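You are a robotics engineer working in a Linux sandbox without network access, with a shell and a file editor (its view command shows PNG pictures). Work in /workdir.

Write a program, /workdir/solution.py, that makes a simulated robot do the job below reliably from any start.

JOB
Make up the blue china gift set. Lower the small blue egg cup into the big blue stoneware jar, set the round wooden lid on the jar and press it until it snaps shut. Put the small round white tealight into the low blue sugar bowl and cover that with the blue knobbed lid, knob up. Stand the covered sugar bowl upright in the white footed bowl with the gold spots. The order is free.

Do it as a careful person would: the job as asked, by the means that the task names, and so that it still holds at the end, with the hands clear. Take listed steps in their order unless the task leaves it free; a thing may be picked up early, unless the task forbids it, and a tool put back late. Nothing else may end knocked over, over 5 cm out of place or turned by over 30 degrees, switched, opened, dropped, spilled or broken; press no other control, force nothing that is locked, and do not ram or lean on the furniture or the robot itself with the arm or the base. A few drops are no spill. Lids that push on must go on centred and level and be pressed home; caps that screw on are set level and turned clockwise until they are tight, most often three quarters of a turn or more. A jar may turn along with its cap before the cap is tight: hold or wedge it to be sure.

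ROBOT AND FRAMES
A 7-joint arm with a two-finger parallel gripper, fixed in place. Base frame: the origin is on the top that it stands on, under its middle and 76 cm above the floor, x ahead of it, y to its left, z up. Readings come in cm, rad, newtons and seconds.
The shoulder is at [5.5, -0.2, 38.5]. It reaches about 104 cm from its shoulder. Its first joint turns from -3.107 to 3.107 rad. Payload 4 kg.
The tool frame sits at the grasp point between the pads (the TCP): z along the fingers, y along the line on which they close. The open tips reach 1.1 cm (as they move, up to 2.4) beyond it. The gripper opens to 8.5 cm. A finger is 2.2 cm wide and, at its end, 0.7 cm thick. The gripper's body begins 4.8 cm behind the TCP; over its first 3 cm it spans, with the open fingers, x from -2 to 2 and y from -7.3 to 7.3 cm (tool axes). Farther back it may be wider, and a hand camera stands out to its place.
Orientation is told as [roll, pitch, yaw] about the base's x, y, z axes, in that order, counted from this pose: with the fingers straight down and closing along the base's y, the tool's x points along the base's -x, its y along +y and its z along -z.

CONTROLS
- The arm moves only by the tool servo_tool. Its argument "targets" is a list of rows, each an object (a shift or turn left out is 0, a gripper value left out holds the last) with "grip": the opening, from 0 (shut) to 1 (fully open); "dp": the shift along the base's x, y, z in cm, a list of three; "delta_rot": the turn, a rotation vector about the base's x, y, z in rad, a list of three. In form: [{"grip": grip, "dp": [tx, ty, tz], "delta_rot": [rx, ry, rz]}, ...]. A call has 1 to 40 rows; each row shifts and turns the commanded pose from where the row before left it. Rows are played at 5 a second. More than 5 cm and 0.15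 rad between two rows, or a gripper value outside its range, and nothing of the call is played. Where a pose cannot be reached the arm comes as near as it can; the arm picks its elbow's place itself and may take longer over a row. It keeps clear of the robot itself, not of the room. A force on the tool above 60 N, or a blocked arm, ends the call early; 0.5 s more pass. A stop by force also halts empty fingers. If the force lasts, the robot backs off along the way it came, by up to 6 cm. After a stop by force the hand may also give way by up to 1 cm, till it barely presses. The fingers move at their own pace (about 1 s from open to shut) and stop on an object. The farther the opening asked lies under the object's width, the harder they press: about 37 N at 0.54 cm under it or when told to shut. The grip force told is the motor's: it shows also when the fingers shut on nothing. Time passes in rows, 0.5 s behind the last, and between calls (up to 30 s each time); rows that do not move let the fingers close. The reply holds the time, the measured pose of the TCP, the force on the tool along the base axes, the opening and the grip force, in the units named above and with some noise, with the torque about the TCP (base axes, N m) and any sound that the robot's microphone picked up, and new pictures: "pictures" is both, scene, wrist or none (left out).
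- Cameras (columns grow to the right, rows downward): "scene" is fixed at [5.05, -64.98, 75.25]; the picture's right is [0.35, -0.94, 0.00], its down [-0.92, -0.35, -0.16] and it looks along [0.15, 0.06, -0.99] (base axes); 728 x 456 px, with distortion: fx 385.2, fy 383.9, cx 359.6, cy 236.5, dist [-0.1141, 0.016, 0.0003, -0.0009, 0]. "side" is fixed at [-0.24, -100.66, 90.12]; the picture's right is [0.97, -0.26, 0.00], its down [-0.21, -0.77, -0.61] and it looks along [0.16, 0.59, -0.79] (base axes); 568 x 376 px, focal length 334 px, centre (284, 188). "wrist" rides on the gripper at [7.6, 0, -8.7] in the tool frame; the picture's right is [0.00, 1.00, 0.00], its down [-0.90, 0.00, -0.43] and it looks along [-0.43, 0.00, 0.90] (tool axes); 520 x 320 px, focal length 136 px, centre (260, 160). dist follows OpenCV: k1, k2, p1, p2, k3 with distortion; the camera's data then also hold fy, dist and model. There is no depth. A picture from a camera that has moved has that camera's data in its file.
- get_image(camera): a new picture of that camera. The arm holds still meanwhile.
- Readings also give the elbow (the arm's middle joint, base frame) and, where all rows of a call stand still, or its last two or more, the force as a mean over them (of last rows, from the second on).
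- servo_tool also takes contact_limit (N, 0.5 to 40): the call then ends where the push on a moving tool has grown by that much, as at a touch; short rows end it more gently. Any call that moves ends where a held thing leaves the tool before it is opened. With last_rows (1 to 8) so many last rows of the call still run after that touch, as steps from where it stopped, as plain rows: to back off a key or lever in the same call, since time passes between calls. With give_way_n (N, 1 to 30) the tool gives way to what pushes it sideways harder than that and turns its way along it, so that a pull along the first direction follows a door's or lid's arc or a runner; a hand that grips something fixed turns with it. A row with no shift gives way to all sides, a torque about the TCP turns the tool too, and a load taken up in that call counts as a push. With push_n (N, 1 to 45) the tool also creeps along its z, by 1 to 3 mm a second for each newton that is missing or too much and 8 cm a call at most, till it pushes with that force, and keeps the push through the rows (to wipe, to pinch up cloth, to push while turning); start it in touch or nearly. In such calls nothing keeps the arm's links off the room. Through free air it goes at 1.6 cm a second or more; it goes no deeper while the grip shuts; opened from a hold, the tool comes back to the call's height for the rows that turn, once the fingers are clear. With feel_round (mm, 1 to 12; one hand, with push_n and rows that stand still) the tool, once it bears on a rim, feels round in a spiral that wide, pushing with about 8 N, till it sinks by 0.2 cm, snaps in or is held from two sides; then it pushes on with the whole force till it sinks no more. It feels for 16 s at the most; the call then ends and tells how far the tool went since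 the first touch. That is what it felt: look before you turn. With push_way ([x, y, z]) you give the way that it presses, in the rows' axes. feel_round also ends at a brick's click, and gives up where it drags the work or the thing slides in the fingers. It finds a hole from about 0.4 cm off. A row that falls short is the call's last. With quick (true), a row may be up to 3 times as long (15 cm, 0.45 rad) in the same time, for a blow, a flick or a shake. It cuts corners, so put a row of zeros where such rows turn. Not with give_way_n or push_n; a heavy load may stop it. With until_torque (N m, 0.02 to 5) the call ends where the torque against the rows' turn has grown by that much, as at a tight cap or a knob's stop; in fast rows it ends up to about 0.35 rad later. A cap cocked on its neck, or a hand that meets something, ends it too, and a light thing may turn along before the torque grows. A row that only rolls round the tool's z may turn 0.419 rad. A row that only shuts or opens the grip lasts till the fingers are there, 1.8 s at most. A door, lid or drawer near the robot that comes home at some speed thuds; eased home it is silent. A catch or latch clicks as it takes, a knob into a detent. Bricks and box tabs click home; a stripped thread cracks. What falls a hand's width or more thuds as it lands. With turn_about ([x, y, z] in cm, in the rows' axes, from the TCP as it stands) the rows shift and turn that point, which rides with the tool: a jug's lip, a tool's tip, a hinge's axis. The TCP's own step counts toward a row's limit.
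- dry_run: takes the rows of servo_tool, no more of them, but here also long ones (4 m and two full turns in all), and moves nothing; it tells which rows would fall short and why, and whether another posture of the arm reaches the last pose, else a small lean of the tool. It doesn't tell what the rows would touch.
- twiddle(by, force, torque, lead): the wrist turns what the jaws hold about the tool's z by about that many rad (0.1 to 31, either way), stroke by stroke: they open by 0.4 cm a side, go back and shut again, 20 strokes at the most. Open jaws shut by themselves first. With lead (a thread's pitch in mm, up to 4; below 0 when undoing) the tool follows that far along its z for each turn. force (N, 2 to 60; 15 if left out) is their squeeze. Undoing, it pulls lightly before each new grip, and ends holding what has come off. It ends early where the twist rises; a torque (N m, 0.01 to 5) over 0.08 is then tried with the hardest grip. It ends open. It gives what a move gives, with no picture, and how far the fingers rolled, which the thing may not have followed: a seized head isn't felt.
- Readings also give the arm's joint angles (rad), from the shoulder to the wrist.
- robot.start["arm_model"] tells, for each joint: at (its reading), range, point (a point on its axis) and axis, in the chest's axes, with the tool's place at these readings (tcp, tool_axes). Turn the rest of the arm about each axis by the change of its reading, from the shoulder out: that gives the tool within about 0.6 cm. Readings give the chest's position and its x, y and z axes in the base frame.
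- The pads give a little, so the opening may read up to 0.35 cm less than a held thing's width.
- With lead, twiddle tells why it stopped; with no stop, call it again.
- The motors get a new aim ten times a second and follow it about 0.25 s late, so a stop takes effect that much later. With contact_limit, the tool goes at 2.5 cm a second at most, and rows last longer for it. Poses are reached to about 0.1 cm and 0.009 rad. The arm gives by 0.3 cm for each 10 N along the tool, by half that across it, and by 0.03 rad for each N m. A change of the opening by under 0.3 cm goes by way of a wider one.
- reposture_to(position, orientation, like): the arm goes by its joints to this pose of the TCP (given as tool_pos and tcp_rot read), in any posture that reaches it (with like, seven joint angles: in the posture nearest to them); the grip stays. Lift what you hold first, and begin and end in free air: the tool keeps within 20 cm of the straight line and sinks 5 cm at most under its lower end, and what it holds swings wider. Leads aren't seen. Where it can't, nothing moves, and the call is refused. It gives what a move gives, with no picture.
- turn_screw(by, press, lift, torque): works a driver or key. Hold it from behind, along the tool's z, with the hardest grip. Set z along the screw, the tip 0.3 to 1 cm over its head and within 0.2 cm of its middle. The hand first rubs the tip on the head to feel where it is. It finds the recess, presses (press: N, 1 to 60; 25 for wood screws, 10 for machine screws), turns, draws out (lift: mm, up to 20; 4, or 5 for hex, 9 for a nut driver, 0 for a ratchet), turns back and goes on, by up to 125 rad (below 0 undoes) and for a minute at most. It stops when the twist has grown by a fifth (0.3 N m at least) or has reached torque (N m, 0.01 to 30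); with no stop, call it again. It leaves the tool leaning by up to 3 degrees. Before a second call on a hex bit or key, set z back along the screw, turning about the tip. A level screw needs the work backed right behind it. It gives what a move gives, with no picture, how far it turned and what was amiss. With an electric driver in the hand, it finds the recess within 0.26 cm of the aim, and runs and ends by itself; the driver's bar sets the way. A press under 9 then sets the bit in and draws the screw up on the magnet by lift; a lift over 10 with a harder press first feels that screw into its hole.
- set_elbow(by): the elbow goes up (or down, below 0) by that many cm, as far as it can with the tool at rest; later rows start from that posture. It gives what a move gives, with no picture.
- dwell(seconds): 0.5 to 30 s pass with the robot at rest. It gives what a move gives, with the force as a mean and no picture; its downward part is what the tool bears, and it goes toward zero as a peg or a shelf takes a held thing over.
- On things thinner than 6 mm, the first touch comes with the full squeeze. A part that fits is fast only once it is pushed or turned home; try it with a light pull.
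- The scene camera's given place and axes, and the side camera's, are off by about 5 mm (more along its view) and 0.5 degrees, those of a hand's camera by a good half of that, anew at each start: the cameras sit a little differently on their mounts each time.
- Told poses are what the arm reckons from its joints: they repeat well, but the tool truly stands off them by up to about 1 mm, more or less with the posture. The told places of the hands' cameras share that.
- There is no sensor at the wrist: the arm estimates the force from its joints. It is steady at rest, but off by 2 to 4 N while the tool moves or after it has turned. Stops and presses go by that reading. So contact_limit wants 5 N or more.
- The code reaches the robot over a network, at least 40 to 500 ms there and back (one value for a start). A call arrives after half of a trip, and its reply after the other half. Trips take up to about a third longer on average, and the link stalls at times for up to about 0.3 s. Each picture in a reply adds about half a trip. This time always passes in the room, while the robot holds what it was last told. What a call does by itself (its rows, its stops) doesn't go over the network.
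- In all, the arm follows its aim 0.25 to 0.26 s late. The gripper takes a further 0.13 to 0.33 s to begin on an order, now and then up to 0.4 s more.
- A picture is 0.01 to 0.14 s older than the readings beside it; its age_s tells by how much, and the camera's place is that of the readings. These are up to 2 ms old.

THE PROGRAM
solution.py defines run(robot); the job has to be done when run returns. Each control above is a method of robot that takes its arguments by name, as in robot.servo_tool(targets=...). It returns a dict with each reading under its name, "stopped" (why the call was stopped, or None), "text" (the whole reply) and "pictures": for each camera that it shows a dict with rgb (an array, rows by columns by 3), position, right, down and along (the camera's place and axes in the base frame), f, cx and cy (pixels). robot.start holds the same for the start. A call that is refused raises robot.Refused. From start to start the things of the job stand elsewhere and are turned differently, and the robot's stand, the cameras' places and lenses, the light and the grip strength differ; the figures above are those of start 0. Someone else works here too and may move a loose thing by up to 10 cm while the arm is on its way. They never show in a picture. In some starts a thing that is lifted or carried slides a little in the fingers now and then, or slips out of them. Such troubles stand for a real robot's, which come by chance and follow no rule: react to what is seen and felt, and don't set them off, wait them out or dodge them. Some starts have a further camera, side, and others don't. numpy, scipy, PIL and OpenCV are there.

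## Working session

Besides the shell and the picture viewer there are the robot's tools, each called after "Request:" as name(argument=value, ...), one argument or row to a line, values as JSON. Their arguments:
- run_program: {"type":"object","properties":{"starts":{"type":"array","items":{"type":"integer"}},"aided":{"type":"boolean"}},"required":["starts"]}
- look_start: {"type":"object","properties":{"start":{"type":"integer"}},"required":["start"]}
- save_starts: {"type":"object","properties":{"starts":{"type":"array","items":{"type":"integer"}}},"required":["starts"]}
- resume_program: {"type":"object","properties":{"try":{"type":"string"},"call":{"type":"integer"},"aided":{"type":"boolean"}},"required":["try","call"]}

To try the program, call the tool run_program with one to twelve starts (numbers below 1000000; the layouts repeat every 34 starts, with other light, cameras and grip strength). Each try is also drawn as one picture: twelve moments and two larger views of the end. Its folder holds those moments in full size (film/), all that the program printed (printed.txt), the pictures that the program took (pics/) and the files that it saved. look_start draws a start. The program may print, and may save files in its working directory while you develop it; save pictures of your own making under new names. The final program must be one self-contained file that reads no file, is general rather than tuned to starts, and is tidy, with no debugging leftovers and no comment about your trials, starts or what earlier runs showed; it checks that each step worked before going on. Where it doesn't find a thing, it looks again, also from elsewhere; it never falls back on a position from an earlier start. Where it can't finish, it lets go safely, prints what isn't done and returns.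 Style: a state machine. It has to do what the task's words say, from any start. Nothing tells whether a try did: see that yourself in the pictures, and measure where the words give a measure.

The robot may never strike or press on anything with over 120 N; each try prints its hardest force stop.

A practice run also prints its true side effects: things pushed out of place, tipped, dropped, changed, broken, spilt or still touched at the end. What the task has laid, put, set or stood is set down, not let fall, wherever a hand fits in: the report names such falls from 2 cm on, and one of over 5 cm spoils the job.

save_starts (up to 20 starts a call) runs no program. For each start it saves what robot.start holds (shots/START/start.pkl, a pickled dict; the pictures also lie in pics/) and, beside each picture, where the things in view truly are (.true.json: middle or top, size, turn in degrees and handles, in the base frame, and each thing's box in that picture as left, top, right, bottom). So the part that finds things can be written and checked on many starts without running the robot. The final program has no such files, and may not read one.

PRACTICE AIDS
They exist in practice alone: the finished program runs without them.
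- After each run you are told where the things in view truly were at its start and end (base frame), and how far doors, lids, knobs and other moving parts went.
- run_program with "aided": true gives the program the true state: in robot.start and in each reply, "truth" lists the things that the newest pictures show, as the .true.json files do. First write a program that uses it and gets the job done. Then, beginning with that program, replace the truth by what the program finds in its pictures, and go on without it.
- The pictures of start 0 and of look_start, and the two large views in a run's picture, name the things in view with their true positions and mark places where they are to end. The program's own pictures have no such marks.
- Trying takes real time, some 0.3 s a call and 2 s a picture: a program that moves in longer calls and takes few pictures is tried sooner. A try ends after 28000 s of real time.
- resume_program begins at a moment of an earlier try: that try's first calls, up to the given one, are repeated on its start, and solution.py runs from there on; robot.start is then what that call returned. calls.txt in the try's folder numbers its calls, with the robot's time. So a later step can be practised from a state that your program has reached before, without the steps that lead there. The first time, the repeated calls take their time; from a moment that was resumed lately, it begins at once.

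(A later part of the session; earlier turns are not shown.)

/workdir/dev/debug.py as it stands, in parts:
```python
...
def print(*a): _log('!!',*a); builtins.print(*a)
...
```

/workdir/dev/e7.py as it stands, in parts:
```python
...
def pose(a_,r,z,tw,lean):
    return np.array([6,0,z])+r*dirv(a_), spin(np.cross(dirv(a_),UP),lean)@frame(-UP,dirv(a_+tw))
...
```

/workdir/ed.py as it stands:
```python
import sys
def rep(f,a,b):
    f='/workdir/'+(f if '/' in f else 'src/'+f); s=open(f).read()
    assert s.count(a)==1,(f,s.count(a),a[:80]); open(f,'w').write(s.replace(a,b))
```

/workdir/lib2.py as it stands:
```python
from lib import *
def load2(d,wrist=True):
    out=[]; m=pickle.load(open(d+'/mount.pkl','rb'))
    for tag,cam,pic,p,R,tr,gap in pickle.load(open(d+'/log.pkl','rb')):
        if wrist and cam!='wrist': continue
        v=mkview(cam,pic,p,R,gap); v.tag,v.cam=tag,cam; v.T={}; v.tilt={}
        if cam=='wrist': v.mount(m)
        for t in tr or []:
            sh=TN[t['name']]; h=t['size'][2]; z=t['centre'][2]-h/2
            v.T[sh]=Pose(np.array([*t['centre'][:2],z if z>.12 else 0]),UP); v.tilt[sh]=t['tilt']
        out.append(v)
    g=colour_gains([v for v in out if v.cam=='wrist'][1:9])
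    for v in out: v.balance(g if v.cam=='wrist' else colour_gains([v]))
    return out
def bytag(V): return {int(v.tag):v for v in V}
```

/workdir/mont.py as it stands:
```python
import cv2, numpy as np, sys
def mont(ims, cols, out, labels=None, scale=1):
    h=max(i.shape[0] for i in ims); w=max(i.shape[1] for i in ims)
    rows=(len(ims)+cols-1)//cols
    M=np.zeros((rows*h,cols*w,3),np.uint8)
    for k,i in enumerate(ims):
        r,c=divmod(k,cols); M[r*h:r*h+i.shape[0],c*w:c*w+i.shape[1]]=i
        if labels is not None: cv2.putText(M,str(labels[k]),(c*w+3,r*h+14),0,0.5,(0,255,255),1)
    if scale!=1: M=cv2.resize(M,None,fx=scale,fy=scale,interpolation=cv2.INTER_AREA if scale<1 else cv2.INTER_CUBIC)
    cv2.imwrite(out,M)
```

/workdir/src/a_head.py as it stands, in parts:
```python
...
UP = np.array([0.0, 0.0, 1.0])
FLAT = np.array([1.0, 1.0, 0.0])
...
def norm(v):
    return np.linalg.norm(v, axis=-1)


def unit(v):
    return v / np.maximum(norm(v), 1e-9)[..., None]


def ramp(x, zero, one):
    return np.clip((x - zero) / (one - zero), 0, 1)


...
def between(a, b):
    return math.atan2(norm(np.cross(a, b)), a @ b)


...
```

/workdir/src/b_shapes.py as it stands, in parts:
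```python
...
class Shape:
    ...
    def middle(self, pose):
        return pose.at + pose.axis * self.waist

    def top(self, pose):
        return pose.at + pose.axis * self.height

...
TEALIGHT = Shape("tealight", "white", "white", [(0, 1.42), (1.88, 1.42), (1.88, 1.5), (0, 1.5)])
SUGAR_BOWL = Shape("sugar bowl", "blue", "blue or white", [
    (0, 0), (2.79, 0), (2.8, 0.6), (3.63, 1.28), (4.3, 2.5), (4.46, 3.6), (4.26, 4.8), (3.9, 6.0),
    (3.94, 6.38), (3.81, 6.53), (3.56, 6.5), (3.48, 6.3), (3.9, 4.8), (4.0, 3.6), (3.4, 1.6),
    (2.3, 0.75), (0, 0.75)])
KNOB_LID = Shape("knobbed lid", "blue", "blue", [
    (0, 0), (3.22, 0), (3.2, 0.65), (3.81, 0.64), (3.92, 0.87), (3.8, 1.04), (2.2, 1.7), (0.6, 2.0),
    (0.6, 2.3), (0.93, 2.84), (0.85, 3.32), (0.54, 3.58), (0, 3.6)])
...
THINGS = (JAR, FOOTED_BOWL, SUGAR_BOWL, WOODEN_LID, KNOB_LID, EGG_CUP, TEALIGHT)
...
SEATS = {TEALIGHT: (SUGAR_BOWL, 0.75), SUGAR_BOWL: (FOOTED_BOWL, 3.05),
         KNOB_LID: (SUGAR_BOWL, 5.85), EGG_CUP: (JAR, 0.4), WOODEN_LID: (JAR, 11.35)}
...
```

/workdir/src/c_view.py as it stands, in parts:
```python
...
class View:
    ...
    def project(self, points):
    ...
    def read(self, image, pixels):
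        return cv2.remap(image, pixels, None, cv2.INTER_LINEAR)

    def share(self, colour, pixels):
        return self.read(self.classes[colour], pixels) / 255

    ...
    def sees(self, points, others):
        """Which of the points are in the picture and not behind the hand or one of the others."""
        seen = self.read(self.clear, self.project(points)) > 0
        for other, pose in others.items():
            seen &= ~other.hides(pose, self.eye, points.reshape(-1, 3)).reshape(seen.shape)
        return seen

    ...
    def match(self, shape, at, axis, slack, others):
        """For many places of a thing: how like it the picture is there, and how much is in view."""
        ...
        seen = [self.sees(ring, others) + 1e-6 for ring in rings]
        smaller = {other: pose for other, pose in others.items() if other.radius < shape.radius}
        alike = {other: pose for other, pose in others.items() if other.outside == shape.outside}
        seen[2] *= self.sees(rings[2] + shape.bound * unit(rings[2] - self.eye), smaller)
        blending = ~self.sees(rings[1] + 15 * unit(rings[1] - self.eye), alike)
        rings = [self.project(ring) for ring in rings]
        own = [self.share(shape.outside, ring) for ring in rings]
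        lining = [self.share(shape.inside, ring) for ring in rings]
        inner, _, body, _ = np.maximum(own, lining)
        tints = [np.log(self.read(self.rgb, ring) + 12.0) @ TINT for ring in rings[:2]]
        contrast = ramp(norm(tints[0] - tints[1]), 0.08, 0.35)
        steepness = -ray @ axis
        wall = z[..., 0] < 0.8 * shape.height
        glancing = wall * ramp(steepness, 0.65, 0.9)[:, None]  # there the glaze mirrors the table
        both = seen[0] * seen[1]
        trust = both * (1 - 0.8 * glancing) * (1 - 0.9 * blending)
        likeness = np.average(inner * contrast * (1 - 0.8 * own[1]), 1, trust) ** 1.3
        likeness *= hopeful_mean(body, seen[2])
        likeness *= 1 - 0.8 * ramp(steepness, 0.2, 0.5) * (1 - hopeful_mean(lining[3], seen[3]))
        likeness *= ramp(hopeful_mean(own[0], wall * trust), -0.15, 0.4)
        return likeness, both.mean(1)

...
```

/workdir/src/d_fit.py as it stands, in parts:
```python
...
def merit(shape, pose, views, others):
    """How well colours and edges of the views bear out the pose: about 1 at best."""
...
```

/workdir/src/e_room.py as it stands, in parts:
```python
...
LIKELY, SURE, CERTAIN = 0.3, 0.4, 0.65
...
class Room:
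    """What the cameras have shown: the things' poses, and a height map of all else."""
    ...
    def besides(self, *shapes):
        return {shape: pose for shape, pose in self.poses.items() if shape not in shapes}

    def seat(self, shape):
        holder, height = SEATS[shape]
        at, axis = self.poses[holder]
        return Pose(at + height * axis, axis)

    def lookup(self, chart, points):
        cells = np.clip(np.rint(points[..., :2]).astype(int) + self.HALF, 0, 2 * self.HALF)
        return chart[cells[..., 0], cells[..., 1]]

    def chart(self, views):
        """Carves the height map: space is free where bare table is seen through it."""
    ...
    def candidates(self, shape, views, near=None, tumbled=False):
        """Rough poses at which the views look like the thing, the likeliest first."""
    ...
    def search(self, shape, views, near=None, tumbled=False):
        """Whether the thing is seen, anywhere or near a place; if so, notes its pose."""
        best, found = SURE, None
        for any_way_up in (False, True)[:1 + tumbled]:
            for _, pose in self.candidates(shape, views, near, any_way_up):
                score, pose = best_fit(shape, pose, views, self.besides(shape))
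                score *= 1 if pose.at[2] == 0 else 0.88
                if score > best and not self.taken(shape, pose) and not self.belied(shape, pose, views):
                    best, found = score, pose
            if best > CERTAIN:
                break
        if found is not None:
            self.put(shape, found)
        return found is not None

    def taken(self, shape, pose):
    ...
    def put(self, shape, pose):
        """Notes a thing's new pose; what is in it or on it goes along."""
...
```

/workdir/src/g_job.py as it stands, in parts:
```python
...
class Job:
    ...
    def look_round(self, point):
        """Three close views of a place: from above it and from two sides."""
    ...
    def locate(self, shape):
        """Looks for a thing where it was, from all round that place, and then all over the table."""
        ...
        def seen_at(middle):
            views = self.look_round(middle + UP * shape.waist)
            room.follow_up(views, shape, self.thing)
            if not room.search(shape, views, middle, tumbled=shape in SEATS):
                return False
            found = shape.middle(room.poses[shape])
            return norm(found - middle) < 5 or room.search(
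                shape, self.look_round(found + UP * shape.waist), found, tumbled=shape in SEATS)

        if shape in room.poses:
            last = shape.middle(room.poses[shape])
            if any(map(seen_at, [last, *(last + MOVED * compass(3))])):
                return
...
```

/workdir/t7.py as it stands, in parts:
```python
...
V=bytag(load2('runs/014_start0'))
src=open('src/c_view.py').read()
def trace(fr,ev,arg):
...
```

Request:
run_program(
  starts=[0,1,3,5],
  aided=true,
)

```text
start 0: the program ran to its end; ended at 2948 s after 928 calls; force stops 0; side effects: none; picture: runs/023_start0/film.png
truly, at the start (base frame, cm): blue egg cup middle [25.5, -16.1, 3.1], turned -85.0 degrees; stoneware jar middle [4.2, -50.0, 6.1], turned -62.0 degrees; tealight middle [7.7, -61.5, 0.9], turned -102.0 degrees; sugar bowl middle [23.6, -68.4, 3.3], turned -66.0 degrees; sugar bowl lid middle [21.6, -50.6, 1.8], turned 166.0 degrees; footed bowl middle [2.3, -76.2, 3.4], turned 90.0 degrees; lid middle [20.0, -35.0, 1.4], turned 90.0 degrees; driftwood lamp middle [1.1, -30.6, 4.3], turned -2.0 degrees
truly, at the end (base frame, cm): blue egg cup middle [7.0, -37.3, 3.9], turned 101.0 degrees; stoneware jar middle [3.6, -51.6, 6.1], turned -54.0 degrees; tealight middle [3.9, -77.0, 5.8], turned 54.0 degrees; sugar bowl middle [2.4, -76.4, 6.3], turned 157.0 degrees; sugar bowl lid middle [21.6, -50.6, 1.8], turned 166.0 degrees; footed bowl middle [2.4, -76.4, 3.4], turned 92.0 degrees; light bulb middle [-20.0, -13.0, 5.9], turned 90.0 degrees; towel tassel middle [-19.7, -33.7, 2.1]; towel tassel middle [-21.5, -34.1, 1.8]; towel tassel middle [-18.2, -33.7, 2.2]; towel tassel middle [-16.5, -33.6, 2.2]; china egg cup middle [-20.0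, -13.0, 2.1], turned 90.0 degrees; woven basket middle [-16.9, -42.8, 8.7], turned 90.0 degrees; towel tassel middle [-14.6, -33.6, 2.2]; towel tassel middle [-13.1, -33.7, 2.0]; towel tassel middle [-11.3, -34.2, 1.8]
truly, parts that move: lamp switch slides from 0 (shut) to 7 (open) mm: 0 at the start, 0 to 0 on the way, 0 at the end; purse flap turns from 0 (shut) to 165 (open) degrees: 165 at the start, 165 to 165 on the way, 165 at the end; right long flap turns from 0 (shut) to 150 (open) degrees: 104 at the start, 104 to 104 on the way, 104 at the end; near short flap turns from 0 (shut) to 150 (open) degrees: 104 at the start, 104 to 104 on the way, 104 at the end; far short flap turns from 0 (shut) to 150 (open) degrees: 104 at the start, 104 to 104 on the way, 104 at the end; parcel scale tare button slides from 0 (shut) to 2 (open) mm: -0 at the start, -0 to -0 on the way, -0 at the end
carry: the tealight is not in the fingers
carry: the sugar bowl is not in the fingers
check: the tealight is not to be seen
grasp: the egg cup is not in the fingers
carry: the egg cup is not in the fingers
grasp: the fingers met something on the way to the egg cup
grasp: the step makes no headway
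grasp: the step makes no headway
grasp: the egg cup is not to be seen
find: the tealight is not to be seen
find: the tealight is not to be seen
Not done: the tealight is not in the sugar bowl; the knobbed lid does not sit on the sugar bowl; the egg cup is not in the jar; the wooden lid is not pressed shut on the jar.

start 1: the program ran to its end; ended at 1083 s after 413 calls; force stops 0; side effects: none; picture: runs/023_start1/film.png
truly, at the start (base frame, cm): blue egg cup middle [-0.4, 24.5, 3.1], turned -57.0 degrees; stoneware jar middle [47.5, 6.2, 6.1], turned -5.0 degrees; tealight middle [57.0, 4.9, 0.9], turned 79.0 degrees; sugar bowl middle [71.5, 25.7, 3.3], turned 62.0 degrees; sugar bowl lid middle [57.2, 24.2, 1.8], turned -97.0 degrees; footed bowl middle [76.3, 2.2, 3.4], turned 180.0 degrees; woven basket middle [42.8, -16.9, 8.7], turned -180.0 degrees; plastic wrap middle [57.9, -16.3, 3.8]; fringed towel middle [42.5, -16.2, 2.0], its own corners [[48.6, -22.1, 2.3], [36.3, -22.2, 1.6], [36.4, -22.9, 3.7], [48.6, -22.5, 3.3]], 26% lying open; espresso cup middle [57.9, -15.2, 3.7], turned 180.0 degrees; towel tassel middle [34.1, -21.6, 1.8]; round wooden tray middle [42.0, -16.7, 1.1], turned 180.0 degrees; towel tassel middle [33.7, -19.7, 2.1]; towel tassel middle [33.6, -18.2, 2.2]; towel tassel middle [33.6, -16.5, 2.2]; square saucer middle [57.8, -16.3, 0.7], turned -178.0 degrees
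truly, at the end (base frame, cm): blue egg cup middle [45.6, 5.5, 3.5], turned 153.0 degrees; stoneware jar middle [47.5, 6.2, 6.1], turned -5.0 degrees; sugar bowl middle [76.2, 2.2, 6.3], turned 35.0 degrees; sugar bowl lid middle [76.0, 2.3, 10.7], turned -139.0 degrees; footed bowl middle [76.3, 2.2, 3.4], turned 180.0 degrees; lid middle [47.5, 6.2, 12.6], turned 177.0 degrees; driftwood lamp middle [30.1, 0.0, 4.3], turned 74.0 degrees; towel tassel middle [34.7, -10.2, 2.2]; woven basket middle [42.8, -16.9, 8.7], turned -180.0 degrees; towel tassel middle [34.2, -11.4, 1.8]; towel tassel middle [33.7, -13.1, 2.0]; towel tassel middle [33.6, -14.6, 2.2]; fringed towel middle [42.5, -16.2, 2.0], its own corners [[48.6, -22.1, 2.3], [36.3, -22.2, 1.6], [36.4, -22.9, 3.7], [48.6, -22.5, 3.3]], 26% lying open; towel tassel middle [33.6, -16.5, 2.2]; round wooden tray middle [42.0, -16.7, 1.1], turned 180.0 degrees; plastic wrap middle [57.9, -16.3, 3.8]
truly, parts that move: parcel scale tare button slides from 0 (shut) to 2 (open) mm: -0 at the start, -0 to -0 on the way, -0 at the end; purse flap turns from 0 (shut) to 165 (open) degrees: 165 at the start, 165 to 165 on the way, 165 at the end; lamp switch slides from 0 (shut) to 7 (open) mm: 0 at the start, 0 to 0 on the way, 0 at the end; right long flap turns from 0 (shut) to 150 (open) degrees: 104 at the start, 104 to 104 on the way, 104 at the end; far short flap turns from 0 (shut) to 150 (open) degrees: 104 at the start, 104 to 104 on the way, 104 at the end; near short flap turns from 0 (shut) to 150 (open) degrees: 104 at the start, 104 to 104 on the way, 104 at the end; spray cleaner trigger turns from 0 (shut) to 20 (open) degrees: -0 at the start, -0 to -0 on the way, -0 at the end
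carry: the tealight is not in the fingers
carry: the sugar bowl is not in the fingers
carry: the knobbed lid is not in the fingers
carry: the egg cup is not in the fingers
grasp: the fingers met something on the way to the egg cup
grasp: the fingers met something on the way to the egg cup
The gift set is made up.

start 3: the program ran to its end; ended at 934 s after 451 calls; force stops 0; side effects: none; picture: runs/023_start3/film.png
truly, at the start (base frame, cm): blue egg cup middle [11.9, 24.7, 3.1], turned -135.0 degrees; stoneware jar middle [57.3, 7.6, 6.1], turned 178.0 degrees; tealight middle [61.6, -2.0, 0.9], turned -176.0 degrees; sugar bowl middle [67.4, 22.4, 3.3], turned -144.0 degrees; sugar bowl lid middle [53.2, 23.4, 1.8], turned -130.0 degrees; footed bowl middle [76.3, 2.3, 3.4], turned -180.0 degrees; lid middle [35.0, 20.0, 1.4], turned 180.0 degrees
truly, at the end (base frame, cm): stoneware jar middle [57.3, 7.6, 6.1], turned 178.0 degrees; tealight middle [77.4, 1.2, 5.8], turned -72.0 degrees; sugar bowl middle [76.4, 2.2, 6.3], turned -153.0 degrees; sugar bowl lid middle [53.2, 23.4, 1.8], turned -130.0 degrees; footed bowl middle [76.4, 2.3, 3.4], turned -180.0 degrees; lid middle [57.3, 7.6, 12.6], turned -180.0 degrees; driftwood lamp middle [30.6, 1.1, 4.3], turned 88.0 degrees; woven basket middle [42.8, -16.9, 8.7], turned -180.0 degrees; towel tassel middle [34.7, -10.1, 2.2]; towel tassel middle [34.2, -11.3, 1.8]; fringed towel middle [42.5, -16.1, 2.0], its own corners [[48.6, -22.0, 2.3], [36.3, -22.2, 1.6], [36.4, -22.9, 3.7], [48.6, -22.5, 3.3]], 26% lying open; plastic wrap middle [57.9, -16.3, 3.8]; round wooden tray middle [42.0, -16.6, 1.1], turned 180.0 degrees; espresso cup middle [57.9, -15.1, 3.7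], turned -180.0 degrees; square saucer middle [57.8, -16.3, 0.7], turned -178.0 degrees
truly, parts that move: lamp switch slides from 0 (shut) to 7 (open) mm: 0 at the start, 0 to 0 on the way, 0 at the end; purse flap turns from 0 (shut) to 165 (open) degrees: 165 at the start, 165 to 165 on the way, 165 at the end; right long flap turns from 0 (shut) to 150 (open) degrees: 104 at the start, 104 to 104 on the way, 104 at the end; parcel scale tare button slides from 0 (shut) to 2 (open) mm: -0 at the start, -0 to -0 on the way, -0 at the end; far short flap turns from 0 (shut) to 150 (open) degrees: 104 at the start, 104 to 104 on the way, 104 at the end; near short flap turns from 0 (shut) to 150 (open) degrees: 104 at the start, 104 to 104 on the way, 104 at the end
carry: the tealight is not in the fingers
recover: the tealight is not to be seen
carry: the sugar bowl is not in the fingers
grasp: the egg cup is not in the fingers
carry: the egg cup is not in the fingers
grasp: the fingers met something on the way to the tealight
recover: the tealight is not to be seen
Not done: the tealight is not in the sugar bowl; the knobbed lid does not sit on the sugar bowl.

start 5: the program ran to its end; ended at 720 s after 374 calls; force stops 0; side effects: tealight on the floor; picture: runs/023_start5/film.png
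truly, at the start (base frame, cm): blue egg cup middle [17.5, 23.8, 3.1], turned 148.0 degrees; stoneware jar middle [50.7, 4.0, 6.1], turned 56.0 degrees; tealight middle [63.6, -2.9, 0.9], turned 45.0 degrees; sugar bowl middle [70.9, 19.3, 3.3], turned -12.0 degrees; sugar bowl lid middle [48.2, 21.1, 1.8], turned -167.0 degrees; footed bowl middle [76.3, 2.3, 3.4], turned -180.0 degrees; lid middle [35.0, 20.0, 1.4], turned 180.0 degrees
truly, at the end (base frame, cm): stoneware jar middle [50.7, 4.0, 6.1], turned 57.0 degrees; tealight middle [27.0, -3.4, -74.1], turned 71.0 degrees; sugar bowl middle [77.4, 0.3, 6.3], turned 69.0 degrees; sugar bowl lid middle [48.2, 21.1, 1.8], turned -167.0 degrees; footed bowl middle [77.4, 0.3, 3.4], turned -178.0 degrees; lid middle [50.7, 4.0, 12.6], turned -179.0 degrees; plastic wrap middle [57.9, -16.3, 3.8]; espresso cup middle [57.9, -15.1, 3.7], turned -180.0 degrees; square saucer middle [57.8, -16.3, 0.7], turned -178.0 degrees; woven basket middle [42.8, -16.9, 8.7], turned -180.0 degrees; beaded purse middle [73.9, -15.5, 0.7], turned 177.0 degrees; purse flap middle [73.1, -24.1, 1.0], turned to 165.0 degrees (shut 0.0, open 165.0); fringed towel middle [42.5, -16.1, 2.0], its own corners [[48.6, -22.0, 2.3], [36.3, -22.2, 1.6], [36.4, -22.9, 3.7], [48.6, -22.5, 3.3]], 26% lying open; round wooden tray middle [42.0, -16.6, 1.1], turned 180.0 degrees; smoked glass leaf dish middle [87.8, -2.4, 1.2], turned 180.0 degrees; coffee mug middle [84.6, 13.1, 5.9], turned 180.0 degrees
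truly, parts that move: lamp switch slides from 0 (shut) to 7 (open) mm: 0 at the start, 0 to 0 on the way, 0 at the end; purse flap turns from 0 (shut) to 165 (open) degrees: 165 at the start, 165 to 165 on the way, 165 at the end; right long flap turns from 0 (shut) to 150 (open) degrees: 104 at the start, 104 to 104 on the way, 104 at the end; far short flap turns from 0 (shut) to 150 (open) degrees: 104 at the start, 104 to 104 on the way, 104 at the end; near short flap turns from 0 (shut) to 150 (open) degrees: 104 at the start, 104 to 104 on the way, 104 at the end; spray cleaner trigger turns from 0 (shut) to 20 (open) degrees: -0 at the start, -0 to -0 on the way, -0 at the end
carry: the tealight is not in the fingers
carry: the sugar bowl is not in the fingers
check: the tealight is not to be seen
carry: the egg cup is not in the fingers
find: the tealight is not to be seen
find: the tealight is not to be seen
Not done: the tealight is not in the sugar bowl; the knobbed lid does not sit on the sugar bowl.
```

```bash
cd /workdir && grep -v "^     #" runs/023_start0/log.txt | cut -c1-150 | awk '/CHECK sugar/{f=1} f' | head -14; echo; grep -v "^     #" runs/023_start3/log.txt | cut -c1-150 | awk '/FIND tealight/{f=1} f' | grep -v follow_up | head -60; echo;  grep -v "^     #" runs/023_start3/log.txt | cut -c1-150 | grep -A9 "DROP tea"
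```

```text
== CHECK sugar bowl cpu 38
   pic 35 wrist
   pic 36 wrist
   pic 37 wrist
   follow_up unseen ['wooden lid', 'egg cup', 'knobbed lid'] stale ['tealight']
   confirm True merit 0.96 view 1.00 footed bowl [  2.27 -76.33   3.4 ] tilt 0.0 | err [-0.13  0.07  0.  ] true tilt 0
   confirm True merit 0.65 view 1.00 sugar bowl [  2.3  -76.36   6.31] tilt 3.2 | err [-0.1   0.04  0.01] true tilt 1
   confirm False merit 0.00 view 1.00 tealight [  1.87 -76.32   4.73] tilt 2.5 | err [-2.03  0.68 -1.07] true tilt 90
   search False merit 0.00 view 1.00 tealight [  1.87 -76.32   4.73] tilt 2.5 | err [-2.03  0.68 -1.07] true tilt 90
 = locate tealight
   pic 38 wrist
   pic 39 wrist
   pic 40 wrist
   follow_up unseen ['wooden lid', 'egg cup', 'knobbed lid'] stale []

== FIND tealight cpu 160
 = locate sugar bowl
   pic 122 wrist
   pic 123 wrist
   pic 124 wrist
   search True merit 0.76 view 1.00 sugar bowl [76.38  2.38  6.12] tilt 0.6 | err [-0.02  0.18 -0.18] true tilt 1
 = locate tealight
   pic 125 wrist
   pic 126 wrist
   pic 127 wrist
   pic 128 wrist
   pic 129 wrist
   pic 130 scene
   pic 131 side
   pic 132 wrist
   pic 133 wrist
   pic 134 wrist
   search False tealight
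   pic 135 wrist
   pic 136 wrist
   pic 137 wrist
   search False tealight
   pic 138 wrist
   pic 139 wrist
   pic 140 wrist
   pic 141 wrist
   pic 142 wrist
   pic 143 wrist
   pic 144 scene
   pic 145 side
   pic 146 wrist
   pic 147 wrist
   pic 148 wrist
   search True merit 0.46 view 1.00 tealight [47.3  -8.56  4.41] tilt 127.8 | err [-30.1   -9.76  -1.39] true tilt 89
   pic 149 wrist
   pic 150 wrist
   pic 151 wrist
   search True merit 0.47 view 1.00 tealight [46.99 -9.44  4.01] tilt 61.5 | err [-30.41 -10.64  -1.79] true tilt 89
== GRASP tealight cpu 189
   plan [47.06 -8.36  4.89] att [-0.89 -0.13  1.61] fallen
   pic 152 wrist
   missing False merit 0.18 view 1.00 tealight [46.99 -9.44  4.01] tilt 61.5 | err [-30.41 -10.64  -1.79] true tilt 89
   pic 153 scene
   pic 154 side
!! grasp: the fingers met something on the way to the tealight
== RECOVER tealight cpu 189
 = locate tealight
   pic 155 wrist
   pic 156 wrist
   pic 157 wrist
   search False merit 0.37 view 1.00 tealight [46.99 -9.44  4.01] tilt 61.5 | err [-30.41 -10.64  -1.79] true tilt 89
   pic 158 wrist
   pic 159 wrist
   pic 160 wrist
   search False merit 0.25 view 1.00 tealight [46.99 -9.44  4.01] tilt 61.5 | err [-30.41 -10.64  -1.79] true tilt 89
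   pic 161 wrist
   pic 162 wrist
   pic 163 wrist
   search False merit 0.14 view 1.00 tealight [46.99 -9.44  4.01] tilt 61.5 | err [-30.41 -10.64  -1.79] true tilt 89
   pic 164 wrist

!! DROP tealight 25/27 [67.   19.99  8.05]
!! carry: the tealight is not in the fingers
== RECOVER tealight cpu 22
 = locate tealight
   pic 16 wrist
   pic 17 wrist
   pic 18 wrist
   follow_up unseen ['egg cup'] stale []
   search False merit 0.00 view 0.50 tealight [66.98 19.95  0.85] tilt 0.0 | err [ 1.08 -2.85 -1.85] true tilt 90
   pic 19 wrist
```

```bash
cd /workdir && cat lib.py | head -40; cat > t16.py <<'EOF'
from lib2 import *
from mont import *
ims=[];labs=[]
for d,idx in (('023_start0',(35,36,37,39)),('023_start3',(16,17,18,122,123,124))):
    V=bytag(load2('runs/'+d))
    for i in idx:
        v=V[i]; c=v.project(SUGAR_BOWL.top(v.T[SUGAR_BOWL])[None])[0]
        im=cv2.getRectSubPix(v.rgb,(110,110),(float(c[0]),float(c[1])))
        ims.append(cv2.resize(im[:,:,::-1],(300,300),interpolation=cv2.INTER_CUBIC)); labs.append(d[9:]+' %d'%i)
mont(ims,5,'v/a.png',labs)
EOF
python t16.py
```

```text
import glob,pickle,time
for f in sorted(glob.glob('/workdir/src/[a-e]_*.py')): exec(compile(open(f).read(),f,'exec'))
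from mont import mont
TN={'blue egg cup':EGG_CUP,'stoneware jar':JAR,'lid':WOODEN_LID,'tealight':TEALIGHT,'sugar bowl':SUGAR_BOWL,'sugar bowl lid':KNOB_LID,'footed bowl':FOOTED_BOWL}
def rot_of(rpy): return Rotation.from_euler('xyz', rpy).as_matrix() @ TOOL_DOWN
def mkview(cam,pic,p,R,gap):
    v=View(pic,(p,R) if cam=='wrist' else None)
    if cam=='wrist':
        for h in hand_hulls(gap): v.cover(p+h@R.T)
    return v
def load(d):
    out=[];T={}
    for tag,cam,pic,p,R,tr,gap in pickle.load(open(d+'/log.pkl','rb')):
        T=dict(T)
        for t in tr or []:
            if t['name'] in TN: T[TN[t['name']]]=Pose(np.array([*t['centre'][:2],t['foot_top_z'][0]]),UP)
        v=mkview(cam,pic,p,R,gap); v.tag,v.T,v.cam=tag,T,cam; out.append(v)
    return out
def zoom(v,sh,pose,n=300,others={},found=True):
    c=sh.middle(pose); a=unit(c-v.eye); D=norm(c-v.eye); half=sh.bound*1.12
    r=unit(np.cross(a,UP+1e-3)); d=np.cross(a,r); s=(np.arange(n)+.5-n/2)*2*half/n
    im=cv2.remap(np.ascontiguousarray(v.rgb[:,:,::-1]),v.project(c+s[None,:,None]*r+s[:,None,None]*d),None,cv2.INTER_CUBIC)
    def dot(P,col):
        q=P-v.eye; uv=np.stack([q@r,q@d],-1)/(q@a)[:,None]*D*n/2/half+n/2-.5
        for x,y in np.rint(uv).astype(int):
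            if 0<=x<n-1 and 0<=y<n-1: im[y:y+2,x:x+2]=col
    if found:
        P,N,m=v.contours(sh,pose,0.3,others); dot(P+N*(m/(N*N).sum(1))[:,None],(0,0,255))
    dot(sh.outline(pose,v.eye)[0],(0,255,0))
    return im
```

View /workdir/v/a.png

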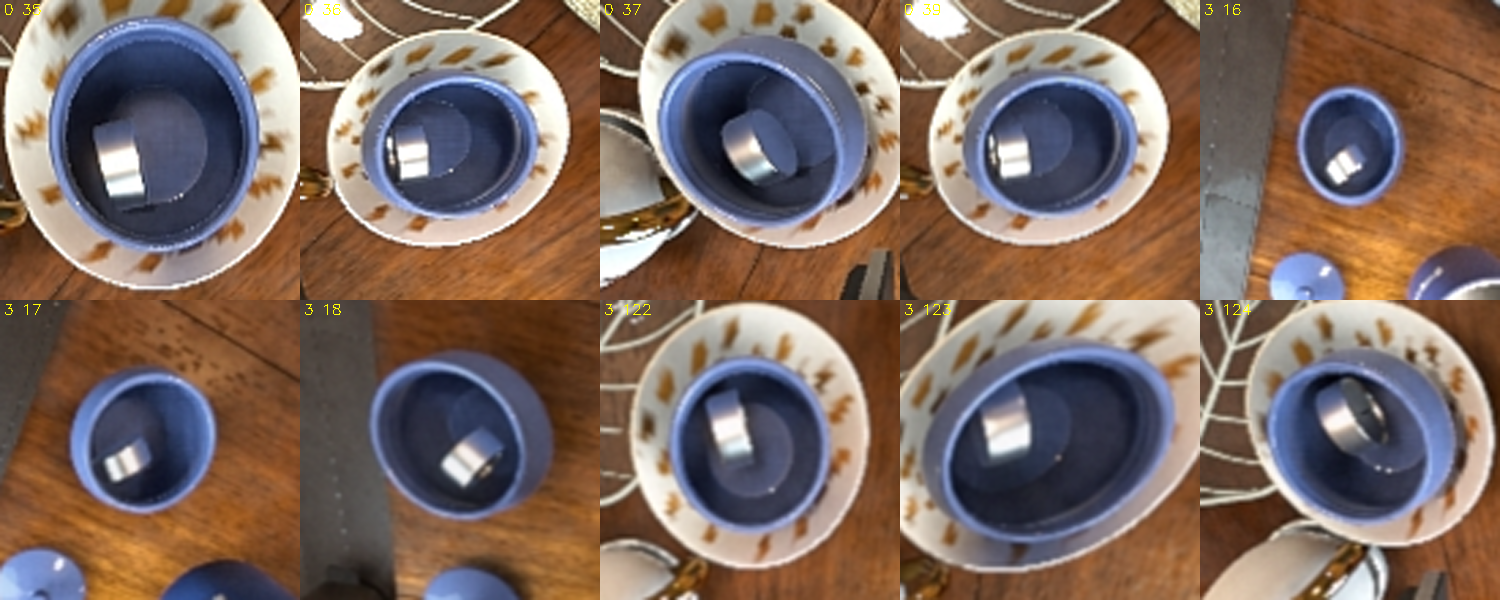

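```bash
cd /workdir && cat > t17.py <<'EOF'
from lib2 import *
from multiprocessing import Pool
R=Room()
def one(d):
    out=[]
    for v in load2(d):
        if SUGAR_BOWL not in v.T or TEALIGHT not in v.T or v.tilt[SUGAR_BOWL]>8 or v.gap>3: continue
        b=v.T[SUGAR_BOWL]; top=SUGAR_BOWL.top(b)
        if norm(v.eye-top)>28 or unit(v.eye-top)[2]<0.8: continue
        if KNOB_LID in v.T and norm((v.T[KNOB_LID].at-b.at)[:2])<7: continue
        pts=(top+R.ground[norm(R.ground)<15]*0.2)[None]
        if v.sees(pts,{}).mean()<0.9: continue
        inside=norm((v.T[TEALIGHT].at-b.at)[:2])<3.2
        out.append((d[5:],v.tag,'empty' if not inside else 'edge' if 30<v.tilt[TEALIGHT]<150 else 'flat',v.share('white',v.project(pts)).mean()))
    return out
with Pool(6) as P: A=sum(P.map(one,sorted(glob.glob('runs/01[89]_*')+glob.glob('runs/02[013]_*'))),[])
for k in('empty','edge','flat'):
    x=np.array([a[3] for a in A if a[2]==k]); print(k,len(x),np.percentile(x,[0,2,10,50,90,98,100]).round(3))
print([(a[0],a[1],round(a[3],3)) for a in sorted([a for a in A if a[2]=='empty'],key=lambda a:-a[3])[:14]])
EOF
nproc; time python t17.py
```

```text
2multiprocessing.pool.RemoteTraceback: 
"""
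Traceback (most recent call last):
  File "/workdir/t17.py", line 7, in one
    if SUGAR_BOWL not in v.T or TEALIGHT not in v.T or v.tilt[SUGAR_BOWL]>8 or v.gap>3: continue
                                                                               ^^^^^
AttributeError: 'View' object has no attribute 'gap'
"""

The above exception was the direct cause of the following exception:

Traceback (most recent call last):
  File "/workdir/t17.py", line 16, in <module>
    with Pool(6) as P: A=sum(P.map(one,sorted(glob.glob('runs/01[89]_*')+glob.glob('runs/02[013]_*'))),[])
                             ~~~~~^^^^^^^^^^^^^^^^^^^^^^^^^^^^^^^^^^^^^^^^^^^^^^^^^^^^^^^^^^^^^^^^^^^^
AttributeError: 'View' object has no attribute 'gap'

real	0m9.920s
user	0m15.997s
sys	0m2.940s
```

```bash
cd /workdir && sed -i 's/v.tag,v.cam=tag,cam;/v.tag,v.cam,v.gap=tag,cam,gap;/' lib2.py && sed -i 's/Pool(6)/Pool(2)/' t17.py && time python t17.py
```

```text
empty 81 [0.    0.    0.    0.001 0.006 0.011 0.052]
edge 55 [0.001 0.002 0.024 0.111 0.151 0.225 0.317]
flat 285 [0.05  0.068 0.154 0.269 0.303 0.337 0.48 ]
[('019_start13', '17', np.float64(0.052)), ('023_start5', '41', np.float64(0.012)), ('023_start5', '30', np.float64(0.011)), ('023_start5', '133', np.float64(0.009)), ('023_start5', '23', np.float64(0.009)), ('023_start5', '71', np.float64(0.008)), ('023_start5', '43', np.float64(0.006)), ('021_start7', '23', np.float64(0.006)), ('023_start5', '72', np.float64(0.006)), ('023_start5', '39', np.float64(0.005)), ('018_start7', '19', np.float64(0.005)), ('018_start5', '8', np.float64(0.004)), ('019_start19', '16', np.float64(0.003)), ('023_start5', '42', np.float64(0.003))]
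real	0m20.990s
user	0m32.198s
sys	0m2.381s
```

```bash
cd /workdir && cat > e_tmp.py <<'EOF'
from ed import rep
rep('e_room.py','''                score *= 1 if pose.at[2] == 0 else 0.88
''','''                score *= 1 if pose.at[2] == 0 else 0.88
                if shape in self.handled and self.lookup(self.clutter, shape.middle(pose)) > 0:
                    score *= 0.75
''')
rep('e_room.py','''        if found is not None:
            self.put(shape, found)
        return found is not None
''','''        if found is None and shape is TEALIGHT and shape in self.handled and self.gleams(views):
            found = self.seat(shape)
        if found is not None:
            self.put(shape, found)
        return found is not None

    def gleams(self, views):
        """Whether there is a bright patch in the sugar bowl: all that shows of a tealight on edge."""
        if SUGAR_BOWL not in self.poses:
            return False
        bowl = self.poses[SUGAR_BOWL]
        mouth = SUGAR_BOWL.top(bowl) + 0.2 * self.ground[None, norm(self.ground) < 15]
        shares = [[view.share(colour, view.project(mouth)).mean() for colour in ("white", "blue")]
                  for view in views
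                  if unit(view.eye - bowl.at) @ bowl.axis > 0.85 and view.sees(mouth, {}).mean() > 0.9]
        return sum(white > 0.04 and blue > 0.5 for white, blue in shares) >= 2
''')
EOF
python e_tmp.py; grep -v "^     #\|   pic\|follow_up" runs/023_start0/log.txt | cut -c1-140 | awk '/DROP egg/{f=1} f' | head -100
```

```text
!! DROP egg cup 39/44 [ 10.75 -47.    14.44]
!! carry: the egg cup is not in the fingers
== RECOVER egg cup cpu 121
 = locate egg cup
   search False merit 0.00 view 0.75 egg cup [ 10.74 -47.04   3.1 ] tilt 0.0 | err [ 0.54 -5.34  0.8 ] true tilt 86
   search True merit 0.75 view 1.00 egg cup [ 10.17 -41.62   2.26] tilt 85.9 | err [-0.03  0.08 -0.04] true tilt 86
   search False merit 0.72 view 1.00 egg cup [ 10.17 -41.62   2.26] tilt 85.9 | err [-0.03  0.08 -0.04] true tilt 86
   search True merit 0.48 view 0.69 egg cup [  3.33 -47.75   2.45] tilt 89.2 | err [-6.87 -6.05  0.15] true tilt 86
   search True merit 0.47 view 0.81 egg cup [ 10.28 -41.64   2.56] tilt 96.4 | err [0.08 0.06 0.26] true tilt 86
== CHOOSE egg cup cpu 194
== GRASP egg cup cpu 194
   plan [ 12.32 -39.83   4.31] att [0.06 0.11 2.18] fallen
   missing False merit 0.22 view 1.00 egg cup [ 10.28 -41.64   2.56] tilt 96.4 | err [0.08 0.06 0.26] true tilt 86
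== STAND egg cup cpu 194
 = locate egg cup
   search True merit 0.55 view 0.81 egg cup [ 19.61 -45.96   6.68] tilt 139.3 | err [12.61 -8.66  2.78] true tilt 133
   search True merit 0.65 view 0.56 egg cup [  6.09 -48.25   3.66] tilt 109.3 | err [ -0.91 -10.95  -0.24] true tilt 133
== GRASP egg cup cpu 223
   plan [  6.84 -46.09   3.86] att [-0.52 -0.77  2.98] fallen
   missing False merit 0.00 view 0.13 egg cup [  6.09 -48.25   3.66] tilt 109.3 | err [ -0.91 -10.95  -0.24] true tilt 133
!! grasp: the fingers met something on the way to the egg cup
== RECOVER egg cup cpu 223
 = locate egg cup
   search True merit 0.46 view 1.00 egg cup [  7.15 -37.39   3.92] tilt 50.3 | err [ 0.15 -0.09  0.02] true tilt 133
   search False merit 0.31 view 1.00 egg cup [  7.15 -37.39   3.92] tilt 50.3 | err [ 0.15 -0.09  0.02] true tilt 133
   search True merit 0.52 view 1.00 egg cup [  7.21 -37.05   3.32] tilt 80.6 | err [ 0.21  0.25 -0.58] true tilt 133
   search False merit 0.21 view 1.00 egg cup [  7.21 -37.05   3.32] tilt 80.6 | err [ 0.21  0.25 -0.58] true tilt 133
   search False merit 0.17 view 1.00 egg cup [  7.21 -37.05   3.32] tilt 80.6 | err [ 0.21  0.25 -0.58] true tilt 133
   search False merit 0.17 view 0.56 egg cup [  7.21 -37.05   3.32] tilt 80.6 | err [ 0.21  0.25 -0.58] true tilt 133
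   search False merit 0.18 view 1.00 egg cup [  7.21 -37.05   3.32] tilt 80.6 | err [ 0.21  0.25 -0.58] true tilt 133
   search False merit 0.00 view 0.00 egg cup [  7.21 -37.05   3.32] tilt 80.6 | err [ 0.21  0.25 -0.58] true tilt 133
   search False merit 0.00 view 0.00 egg cup [  7.21 -37.05   3.32] tilt 80.6 | err [ 0.21  0.25 -0.58] true tilt 133
   search True merit 0.64 view 0.50 egg cup [  1.08 -51.17   2.32] tilt 88.4 | err [ -5.92 -13.87  -1.58] true tilt 133
   search True merit 0.49 view 0.75 egg cup [-12.55 -54.95   3.63] tilt 119.0 | err [-19.55 -17.65  -0.27] true tilt 133
== CHOOSE egg cup cpu 446
== GRASP egg cup cpu 446
   plan [-10.4  -55.26   3.57] att [-0.95  0.16 -1.25] fallen
   missing True merit 0.02 view 1.00 egg cup [-12.55 -54.95   3.63] tilt 119.0 | err [-19.55 -17.65  -0.27] true tilt 133
 = locate egg cup
   search True merit 0.80 view 0.50 egg cup [  1.   -51.78   2.31] tilt 80.9 | err [ -6.   -14.48  -1.59] true tilt 133
   search True merit 0.62 view 0.50 egg cup [-12.77 -56.6    3.88] tilt 107.7 | err [-19.77 -19.3   -0.02] true tilt 133
== GRASP egg cup cpu 470
   plan [-10.29 -56.87   3.78] att [-1.26  0.01 -1.09] fallen
   missing True merit 0.02 view 0.75 egg cup [-12.77 -56.6    3.88] tilt 107.7 | err [-19.77 -19.3   -0.02] true tilt 133
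 = locate egg cup
   search True merit 0.82 view 0.50 egg cup [  1.   -52.38   2.37] tilt 77.0 | err [ -6.   -15.08  -1.53] true tilt 133
   search True merit 0.80 view 0.56 egg cup [-12.3  -53.47   4.81] tilt 113.5 | err [-19.3  -16.17   0.91] true tilt 133
== GRASP egg cup cpu 495
   plan [-10.04 -53.91   4.72] att [-1.08  0.27 -1.17] fallen
   missing True merit 0.01 view 0.75 egg cup [-12.3  -53.47   4.81] tilt 113.5 | err [-19.3  -16.17   0.91] true tilt 133
 = locate egg cup
   search True merit 0.76 view 0.50 egg cup [  1.07 -51.52   2.27] tilt 85.8 | err [ -5.93 -14.22  -1.63] true tilt 133
   search True merit 0.58 view 0.50 egg cup [-12.37 -57.56   5.14] tilt 107.3 | err [-19.37 -20.26   1.24] true tilt 133
== GRASP egg cup cpu 519
   plan [ -9.89 -57.83   5.06] att [-1.25  0.03 -1.1 ] fallen
   missing True merit 0.02 view 0.75 egg cup [-12.37 -57.56   5.14] tilt 107.3 | err [-19.37 -20.26   1.24] true tilt 133
 = locate egg cup
   search True merit 0.87 view 0.50 egg cup [  1.   -51.93   2.3 ] tilt 80.0 | err [ -6.   -14.63  -1.6 ] true tilt 133
   search True merit 0.64 view 0.50 egg cup [-12.53 -58.35   4.37] tilt 107.8 | err [-19.53 -21.05   0.47] true tilt 133
== GRASP egg cup cpu 543
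   plan [-10.05 -58.54   4.31] att [-1.22 -0.08 -1.17] fallen
   missing True merit 0.03 view 1.00 egg cup [-12.53 -58.35   4.37] tilt 107.8 | err [-19.53 -21.05   0.47] true tilt 133
 = locate egg cup
   search True merit 0.63 view 0.50 egg cup [  0.83 -52.21   3.06] tilt 83.0 | err [ -6.17 -14.91  -0.84] true tilt 133
   search True merit 0.59 view 0.50 egg cup [-13.14 -56.6    2.71] tilt 112.1 | err [-20.14 -19.3   -1.19] true tilt 133
== GRASP egg cup cpu 568
   plan [-10.86 -56.86   3.29] att [-0.96  0.03 -1.23] fallen
   missing True merit 0.10 view 1.00 egg cup [-13.14 -56.6    2.71] tilt 112.1 | err [-20.14 -19.3   -1.19] true tilt 133
 = locate egg cup
   search True merit 0.77 view 0.50 egg cup [  0.98 -51.78   2.28] tilt 79.9 | err [ -6.02 -14.48  -1.62] true tilt 133
   search True merit 0.63 view 0.50 egg cup [-12.66 -56.91   4.13] tilt 107.5 | err [-19.66 -19.61   0.23] true tilt 133
!! grasp: the step makes no headway
== RECOVER egg cup cpu 592
 = locate egg cup
   search True merit 0.57 view 0.50 egg cup [  1.65 -53.35   3.02] tilt 92.2 | err [ -5.35 -16.05  -0.88] true tilt 133
   search False merit 0.06 view 1.00 egg cup [  1.65 -53.35   3.02] tilt 92.2 | err [ -5.35 -16.05  -0.88] true tilt 133
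   search False merit 0.20 view 1.00 egg cup [  1.65 -53.35   3.02] tilt 92.2 | err [ -5.35 -16.05  -0.88] true tilt 133
   search True merit 0.64 view 0.50 egg cup [  1.09 -51.07   2.07] tilt 87.3 | err [ -5.91 -13.77  -1.83] true tilt 133
   search True merit 0.54 view 0.94 egg cup [  7.58 -38.88   4.83] tilt 150.3 | err [ 0.58 -1.58  0.93] true tilt 133
== CHOOSE egg cup cpu 650
== GRASP egg cup cpu 650
   plan [  6.91 -40.14   8.79] att [ 0.03 -0.02 -0.41] fallen
   missing True merit 0.12 view 1.00 egg cup [  7.58 -38.88   4.83] tilt 150.3 | err [ 0.58 -1.58  0.93] true tilt 133
 = locate egg cup
   search False merit 0.02 view 1.00 egg cup [  7.58 -38.88   4.83] tilt 150.3 | err [ 0.58 -1.58  0.93] true tilt 133
   search False merit 0.02 view 1.00 egg cup [  7.58 -38.88   4.83] tilt 150.3 | err [ 0.58 -1.58  0.93] true tilt 133
   search False merit 0.02 view 1.00 egg cup [  7.58 -38.88   4.83] tilt 150.3 | err [ 0.58 -1.58  0.93] true tilt 133
   search True merit 0.51 view 1.00 egg cup [ 17.2  -49.7    6.24] tilt 140.2 | err [ 10.2  -12.4    2.34] true tilt 133
   search False merit 0.00 view 1.00 egg cup [ 17.2  -49.7    6.24] tilt 140.2 | err [ 10.2  -12.4    2.34] true tilt 133
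   search True merit 0.84 view 0.50 knobbed lid [ 21.56 -50.64   1.8 ] tilt 0.0 | err [-0.04 -0.04  0.  ] true tilt 0
   search True merit 0.60 view 0.44 egg cup [  2.08 -49.62   3.68] tilt 123.4 | err [ -4.92 -12.32  -0.22] true tilt 133
   search True merit 0.51 view 0.94 egg cup [  7.93 -38.67   4.07] tilt 150.3 | err [ 0.93 -1.37  0.17] true tilt 133
== GRASP egg cup cpu 765
   plan [  6.97 -39.78   8.01] att [ 0.13 -0.07 -0.32] fallen
   missing True merit 0.08 view 1.00 egg cup [  7.93 -38.67   4.07] tilt 150.3 | err [ 0.93 -1.37  0.17] true tilt 133
 = locate egg cup
   search False merit 0.02 view 1.00 egg cup [  7.93 -38.67   4.07] tilt 150.3 | err [ 0.93 -1.37  0.17] true tilt 133
   search False merit 0.01 view 1.00 egg cup [  7.93 -38.67   4.07] tilt 150.3 | err [ 0.93 -1.37  0.17] true tilt 133
   search False merit 0.02 view 1.00 egg cup [  7.93 -38.67   4.07] tilt 150.3 | err [ 0.93 -1.37  0.17] true tilt 133
   search False merit 0.07 view 1.00 egg cup [  7.93 -38.67   4.07] tilt 150.3 | err [ 0.93 -1.37  0.17] true tilt 133
```

```bash
cd /workdir && cat > e_tmp.py <<'EOF'
from ed import rep
rep('c_view.py','''        inner, _, body, _ = np.maximum(own, lining)
''','''        steepness = -ray @ axis
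        inner, _, body, _ = np.maximum(own, lining * ramp(steepness, 0, 0.5)[:, None])
''')
rep('c_view.py','''        steepness = -ray @ axis
        wall =''','''        wall =''')
rep('e_room.py','''        best, found = SURE, None
        for any_way_up in (False, True)[:1 + tumbled]:
            for _, pose in self.candidates(shape, views, near, any_way_up):
''','''        best, found = SURE, None
        noted = [(0, self.poses[shape])] if shape in self.poses else []
        for any_way_up in (False, True)[:1 + tumbled]:
            for _, pose in noted + self.candidates(shape, views, near, any_way_up):
''')
rep('g_job.py','''            found = shape.middle(room.poses[shape])
            return norm(found - middle) < 5 or room.search(
                shape, self.look_round(found + UP * shape.waist), found, tumbled=shape in SEATS)
''','''            found = shape.middle(room.poses[shape])
            if norm(found - middle) < 3:
                return True
            views += self.look_round(found + UP * shape.waist)
            return (room.search(shape, views, found, tumbled=shape in SEATS)
                    and norm(shape.middle(room.poses[shape]) - found) < 4)
''')
EOF
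python e_tmp.py; cat > t18.py <<'EOF'
# replays the tumbled searches of logged locate() calls against the truth
import sys,re
from lib2 import *
from multiprocessing import Pool
np.set_printoptions(precision=1,suppress=True)
def one(d):
    V=bytag(load2(d,False)); L=open(d+'/log.txt').read().split('\n'); out=[]
    T={}
    for i in sorted(V): T={**T,**V[i].T}; V[i].all=T
    room=Room(); room.poses=dict(V[12].all); room.chart([V[i] for i in range(13) if i in V])
    sh=None; pics=[]; n=Counter()
    for l in L:
        if l.startswith('=='): sh=None
        if l.startswith(' = locate'): sh=[s for s in THINGS if s.name==l[10:]][0]
        m=re.match(r'   pic (\d+)',l)
        if m: pics.append(int(m[1]))
        if sh and sh.name in sys.argv[2] and l.startswith('   search') and sh.name in l and n[sh]<int(sys.argv[3]):
            n[sh]+=1; views=[V[i] for i in pics[-3:]]; room.poses=dict(views[-1].all); t=room.poses.pop(sh); room.handled={sh}
            near=views[0].eye*FLAT
            ok=room.search(sh,views,near,True); p=room.poses.get(sh)
            print(d[5:],pics[-3],sh.name,'dist %.0f'%norm((t.at-near)*FLAT),'was',l[10:26],'now',ok and ('%.2f'%merit(sh,p,views,room.besides(sh)),'err %.1f'%norm((sh.middle(p)-t.at)*FLAT),sh.middle(p),'tilt %.0f'%np.degrees(between(p.axis,UP)),[v.tilt.get(sh) for v in views][0]),flush=True)
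with Pool(2) as P: P.map(one,sum([sorted(glob.glob(g)) for g in sys.argv[1].split()],[]),1)
EOF
timeout 570 python t18.py 'runs/023_start[01]' 'egg cup' 22
```

```text
023_start0 86 egg cup dist 8 was True merit 0.87  now ('0.87', 'err 0.2', array([ 20.2, -10.5,   3.1]), 'tilt 0', 0)
023_start0 89 egg cup dist 2 was True merit 0.79  now ('0.79', 'err 0.2', array([ 20.3, -10.5,   3.1]), 'tilt 0', 0)
023_start1 64 egg cup dist 9 was False merit 0.00 now False
023_start0 95 egg cup dist 5 was False merit 0.00 now False
023_start1 67 egg cup dist 18 was False merit 0.00 now False
023_start0 98 egg cup dist 12 was True merit 0.75  now ('0.63', 'err 0.1', array([ 10.2, -41.6,   2.2]), 'tilt 86', 86)
023_start1 70 egg cup dist 14 was True merit 0.78  now ('0.77', 'err 0.3', array([36.2,  5.6,  2.4]), 'tilt 85', 86)
023_start0 101 egg cup dist 0 was False merit 0.72 now False
023_start1 73 egg cup dist 1 was False merit 0.61 now ('0.59', 'err 0.2', array([36.2,  5.5,  2.3]), 'tilt 85', 86)
023_start0 104 egg cup dist 6 was True merit 0.48  now False
023_start1 76 egg cup dist 4 was False merit 0.55 now ('0.59', 'err 0.1', array([36.3,  5.5,  2.2]), 'tilt 86', 86)
023_start0 107 egg cup dist 9 was True merit 0.47  now False
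023_start1 87 egg cup dist 2 was True merit 0.68  now ('0.60', 'err 0.2', array([36.2,  5.5,  2.2]), 'tilt 86', 86)
023_start0 113 egg cup dist 1 was True merit 0.55  now ('0.55', 'err 15.3', array([ 19.6, -46. ,   6.7]), 'tilt 139', 133)
023_start1 93 egg cup dist 0 was False merit 0.44 now ('0.65', 'err 0.2', array([36.3,  5.8,  2.3]), 'tilt 89', 87)
023_start0 116 egg cup dist 15 was True merit 0.65  now ('0.53', 'err 11.7', array([  7. , -49. ,   3.2]), 'tilt 60', 133)
023_start1 96 egg cup dist 10 was False merit 0.43 now False
023_start0 122 egg cup dist 11 was True merit 0.46  now False
023_start1 99 egg cup dist 10 was True merit 0.50  now ('0.79', 'err 9.6', array([45.6,  8.4,  4. ]), 'tilt 59', 87)
023_start0 125 egg cup dist 0 was False merit 0.31 now ('0.49', 'err 12.1', array([  4.7, -49.2,   2.6]), 'tilt 84', 133)
023_start1 102 egg cup dist 8 was False merit 0.01 now False
023_start0 128 egg cup dist 14 was True merit 0.52  now False
023_start1 105 egg cup dist 10 was True merit 0.57  now ('0.54', 'err 8.5', array([44.9,  4.9,  3.2]), 'tilt 88', 87)
023_start0 131 egg cup dist 1 was False merit 0.21 now ('0.78', 'err 12.0', array([  4.7, -49. ,   3.4]), 'tilt 59', 133)
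023_start1 108 egg cup dist 8 was False merit 0.02 now False
023_start0 134 egg cup dist 6 was False merit 0.17 now False
023_start1 119 egg cup dist 36 was False merit 0.00 now False
023_start0 137 egg cup dist 20 was False merit 0.17 now False
023_start1 122 egg cup dist 2 was True merit 0.71  now ('0.67', 'err 0.2', array([36.2,  5.8,  2.2]), 'tilt 86', 87)
023_start0 148 egg cup dist 1 was False merit 0.18 now ('0.71', 'err 12.1', array([  3.8, -49. ,   2.5]), 'tilt 57', 133)
023_start1 128 egg cup dist 0 was True merit 0.80  now ('0.72', 'err 0.2', array([36.2,  5.8,  2.2]), 'tilt 87', 87)
023_start1 134 egg cup dist 1 was True merit 0.90  now ('0.90', 'err 0.2', array([46.5, 19. ,  3.1]), 'tilt 0', 0)
023_start0 151 egg cup dist 49 was False merit 0.00 now False
023_start0 161 egg cup dist 37 was False merit 0.00 now ('0.54', 'err 17.2', array([  3. , -54.1,   2.4]), 'tilt 87', 133)
023_start0 164 egg cup dist 36 was True merit 0.64  now ('0.54', 'err 16.6', array([  0. , -52.4,   3.4]), 'tilt 64', 133)
023_start0 167 egg cup dist 15 was True merit 0.49  now False
023_start0 171 egg cup dist 26 was True merit 0.80  now ('0.73', 'err 15.8', array([  0.9, -51.9,   2.6]), 'tilt 85', 133)
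023_start0 174 egg cup dist 15 was True merit 0.62  now False
```

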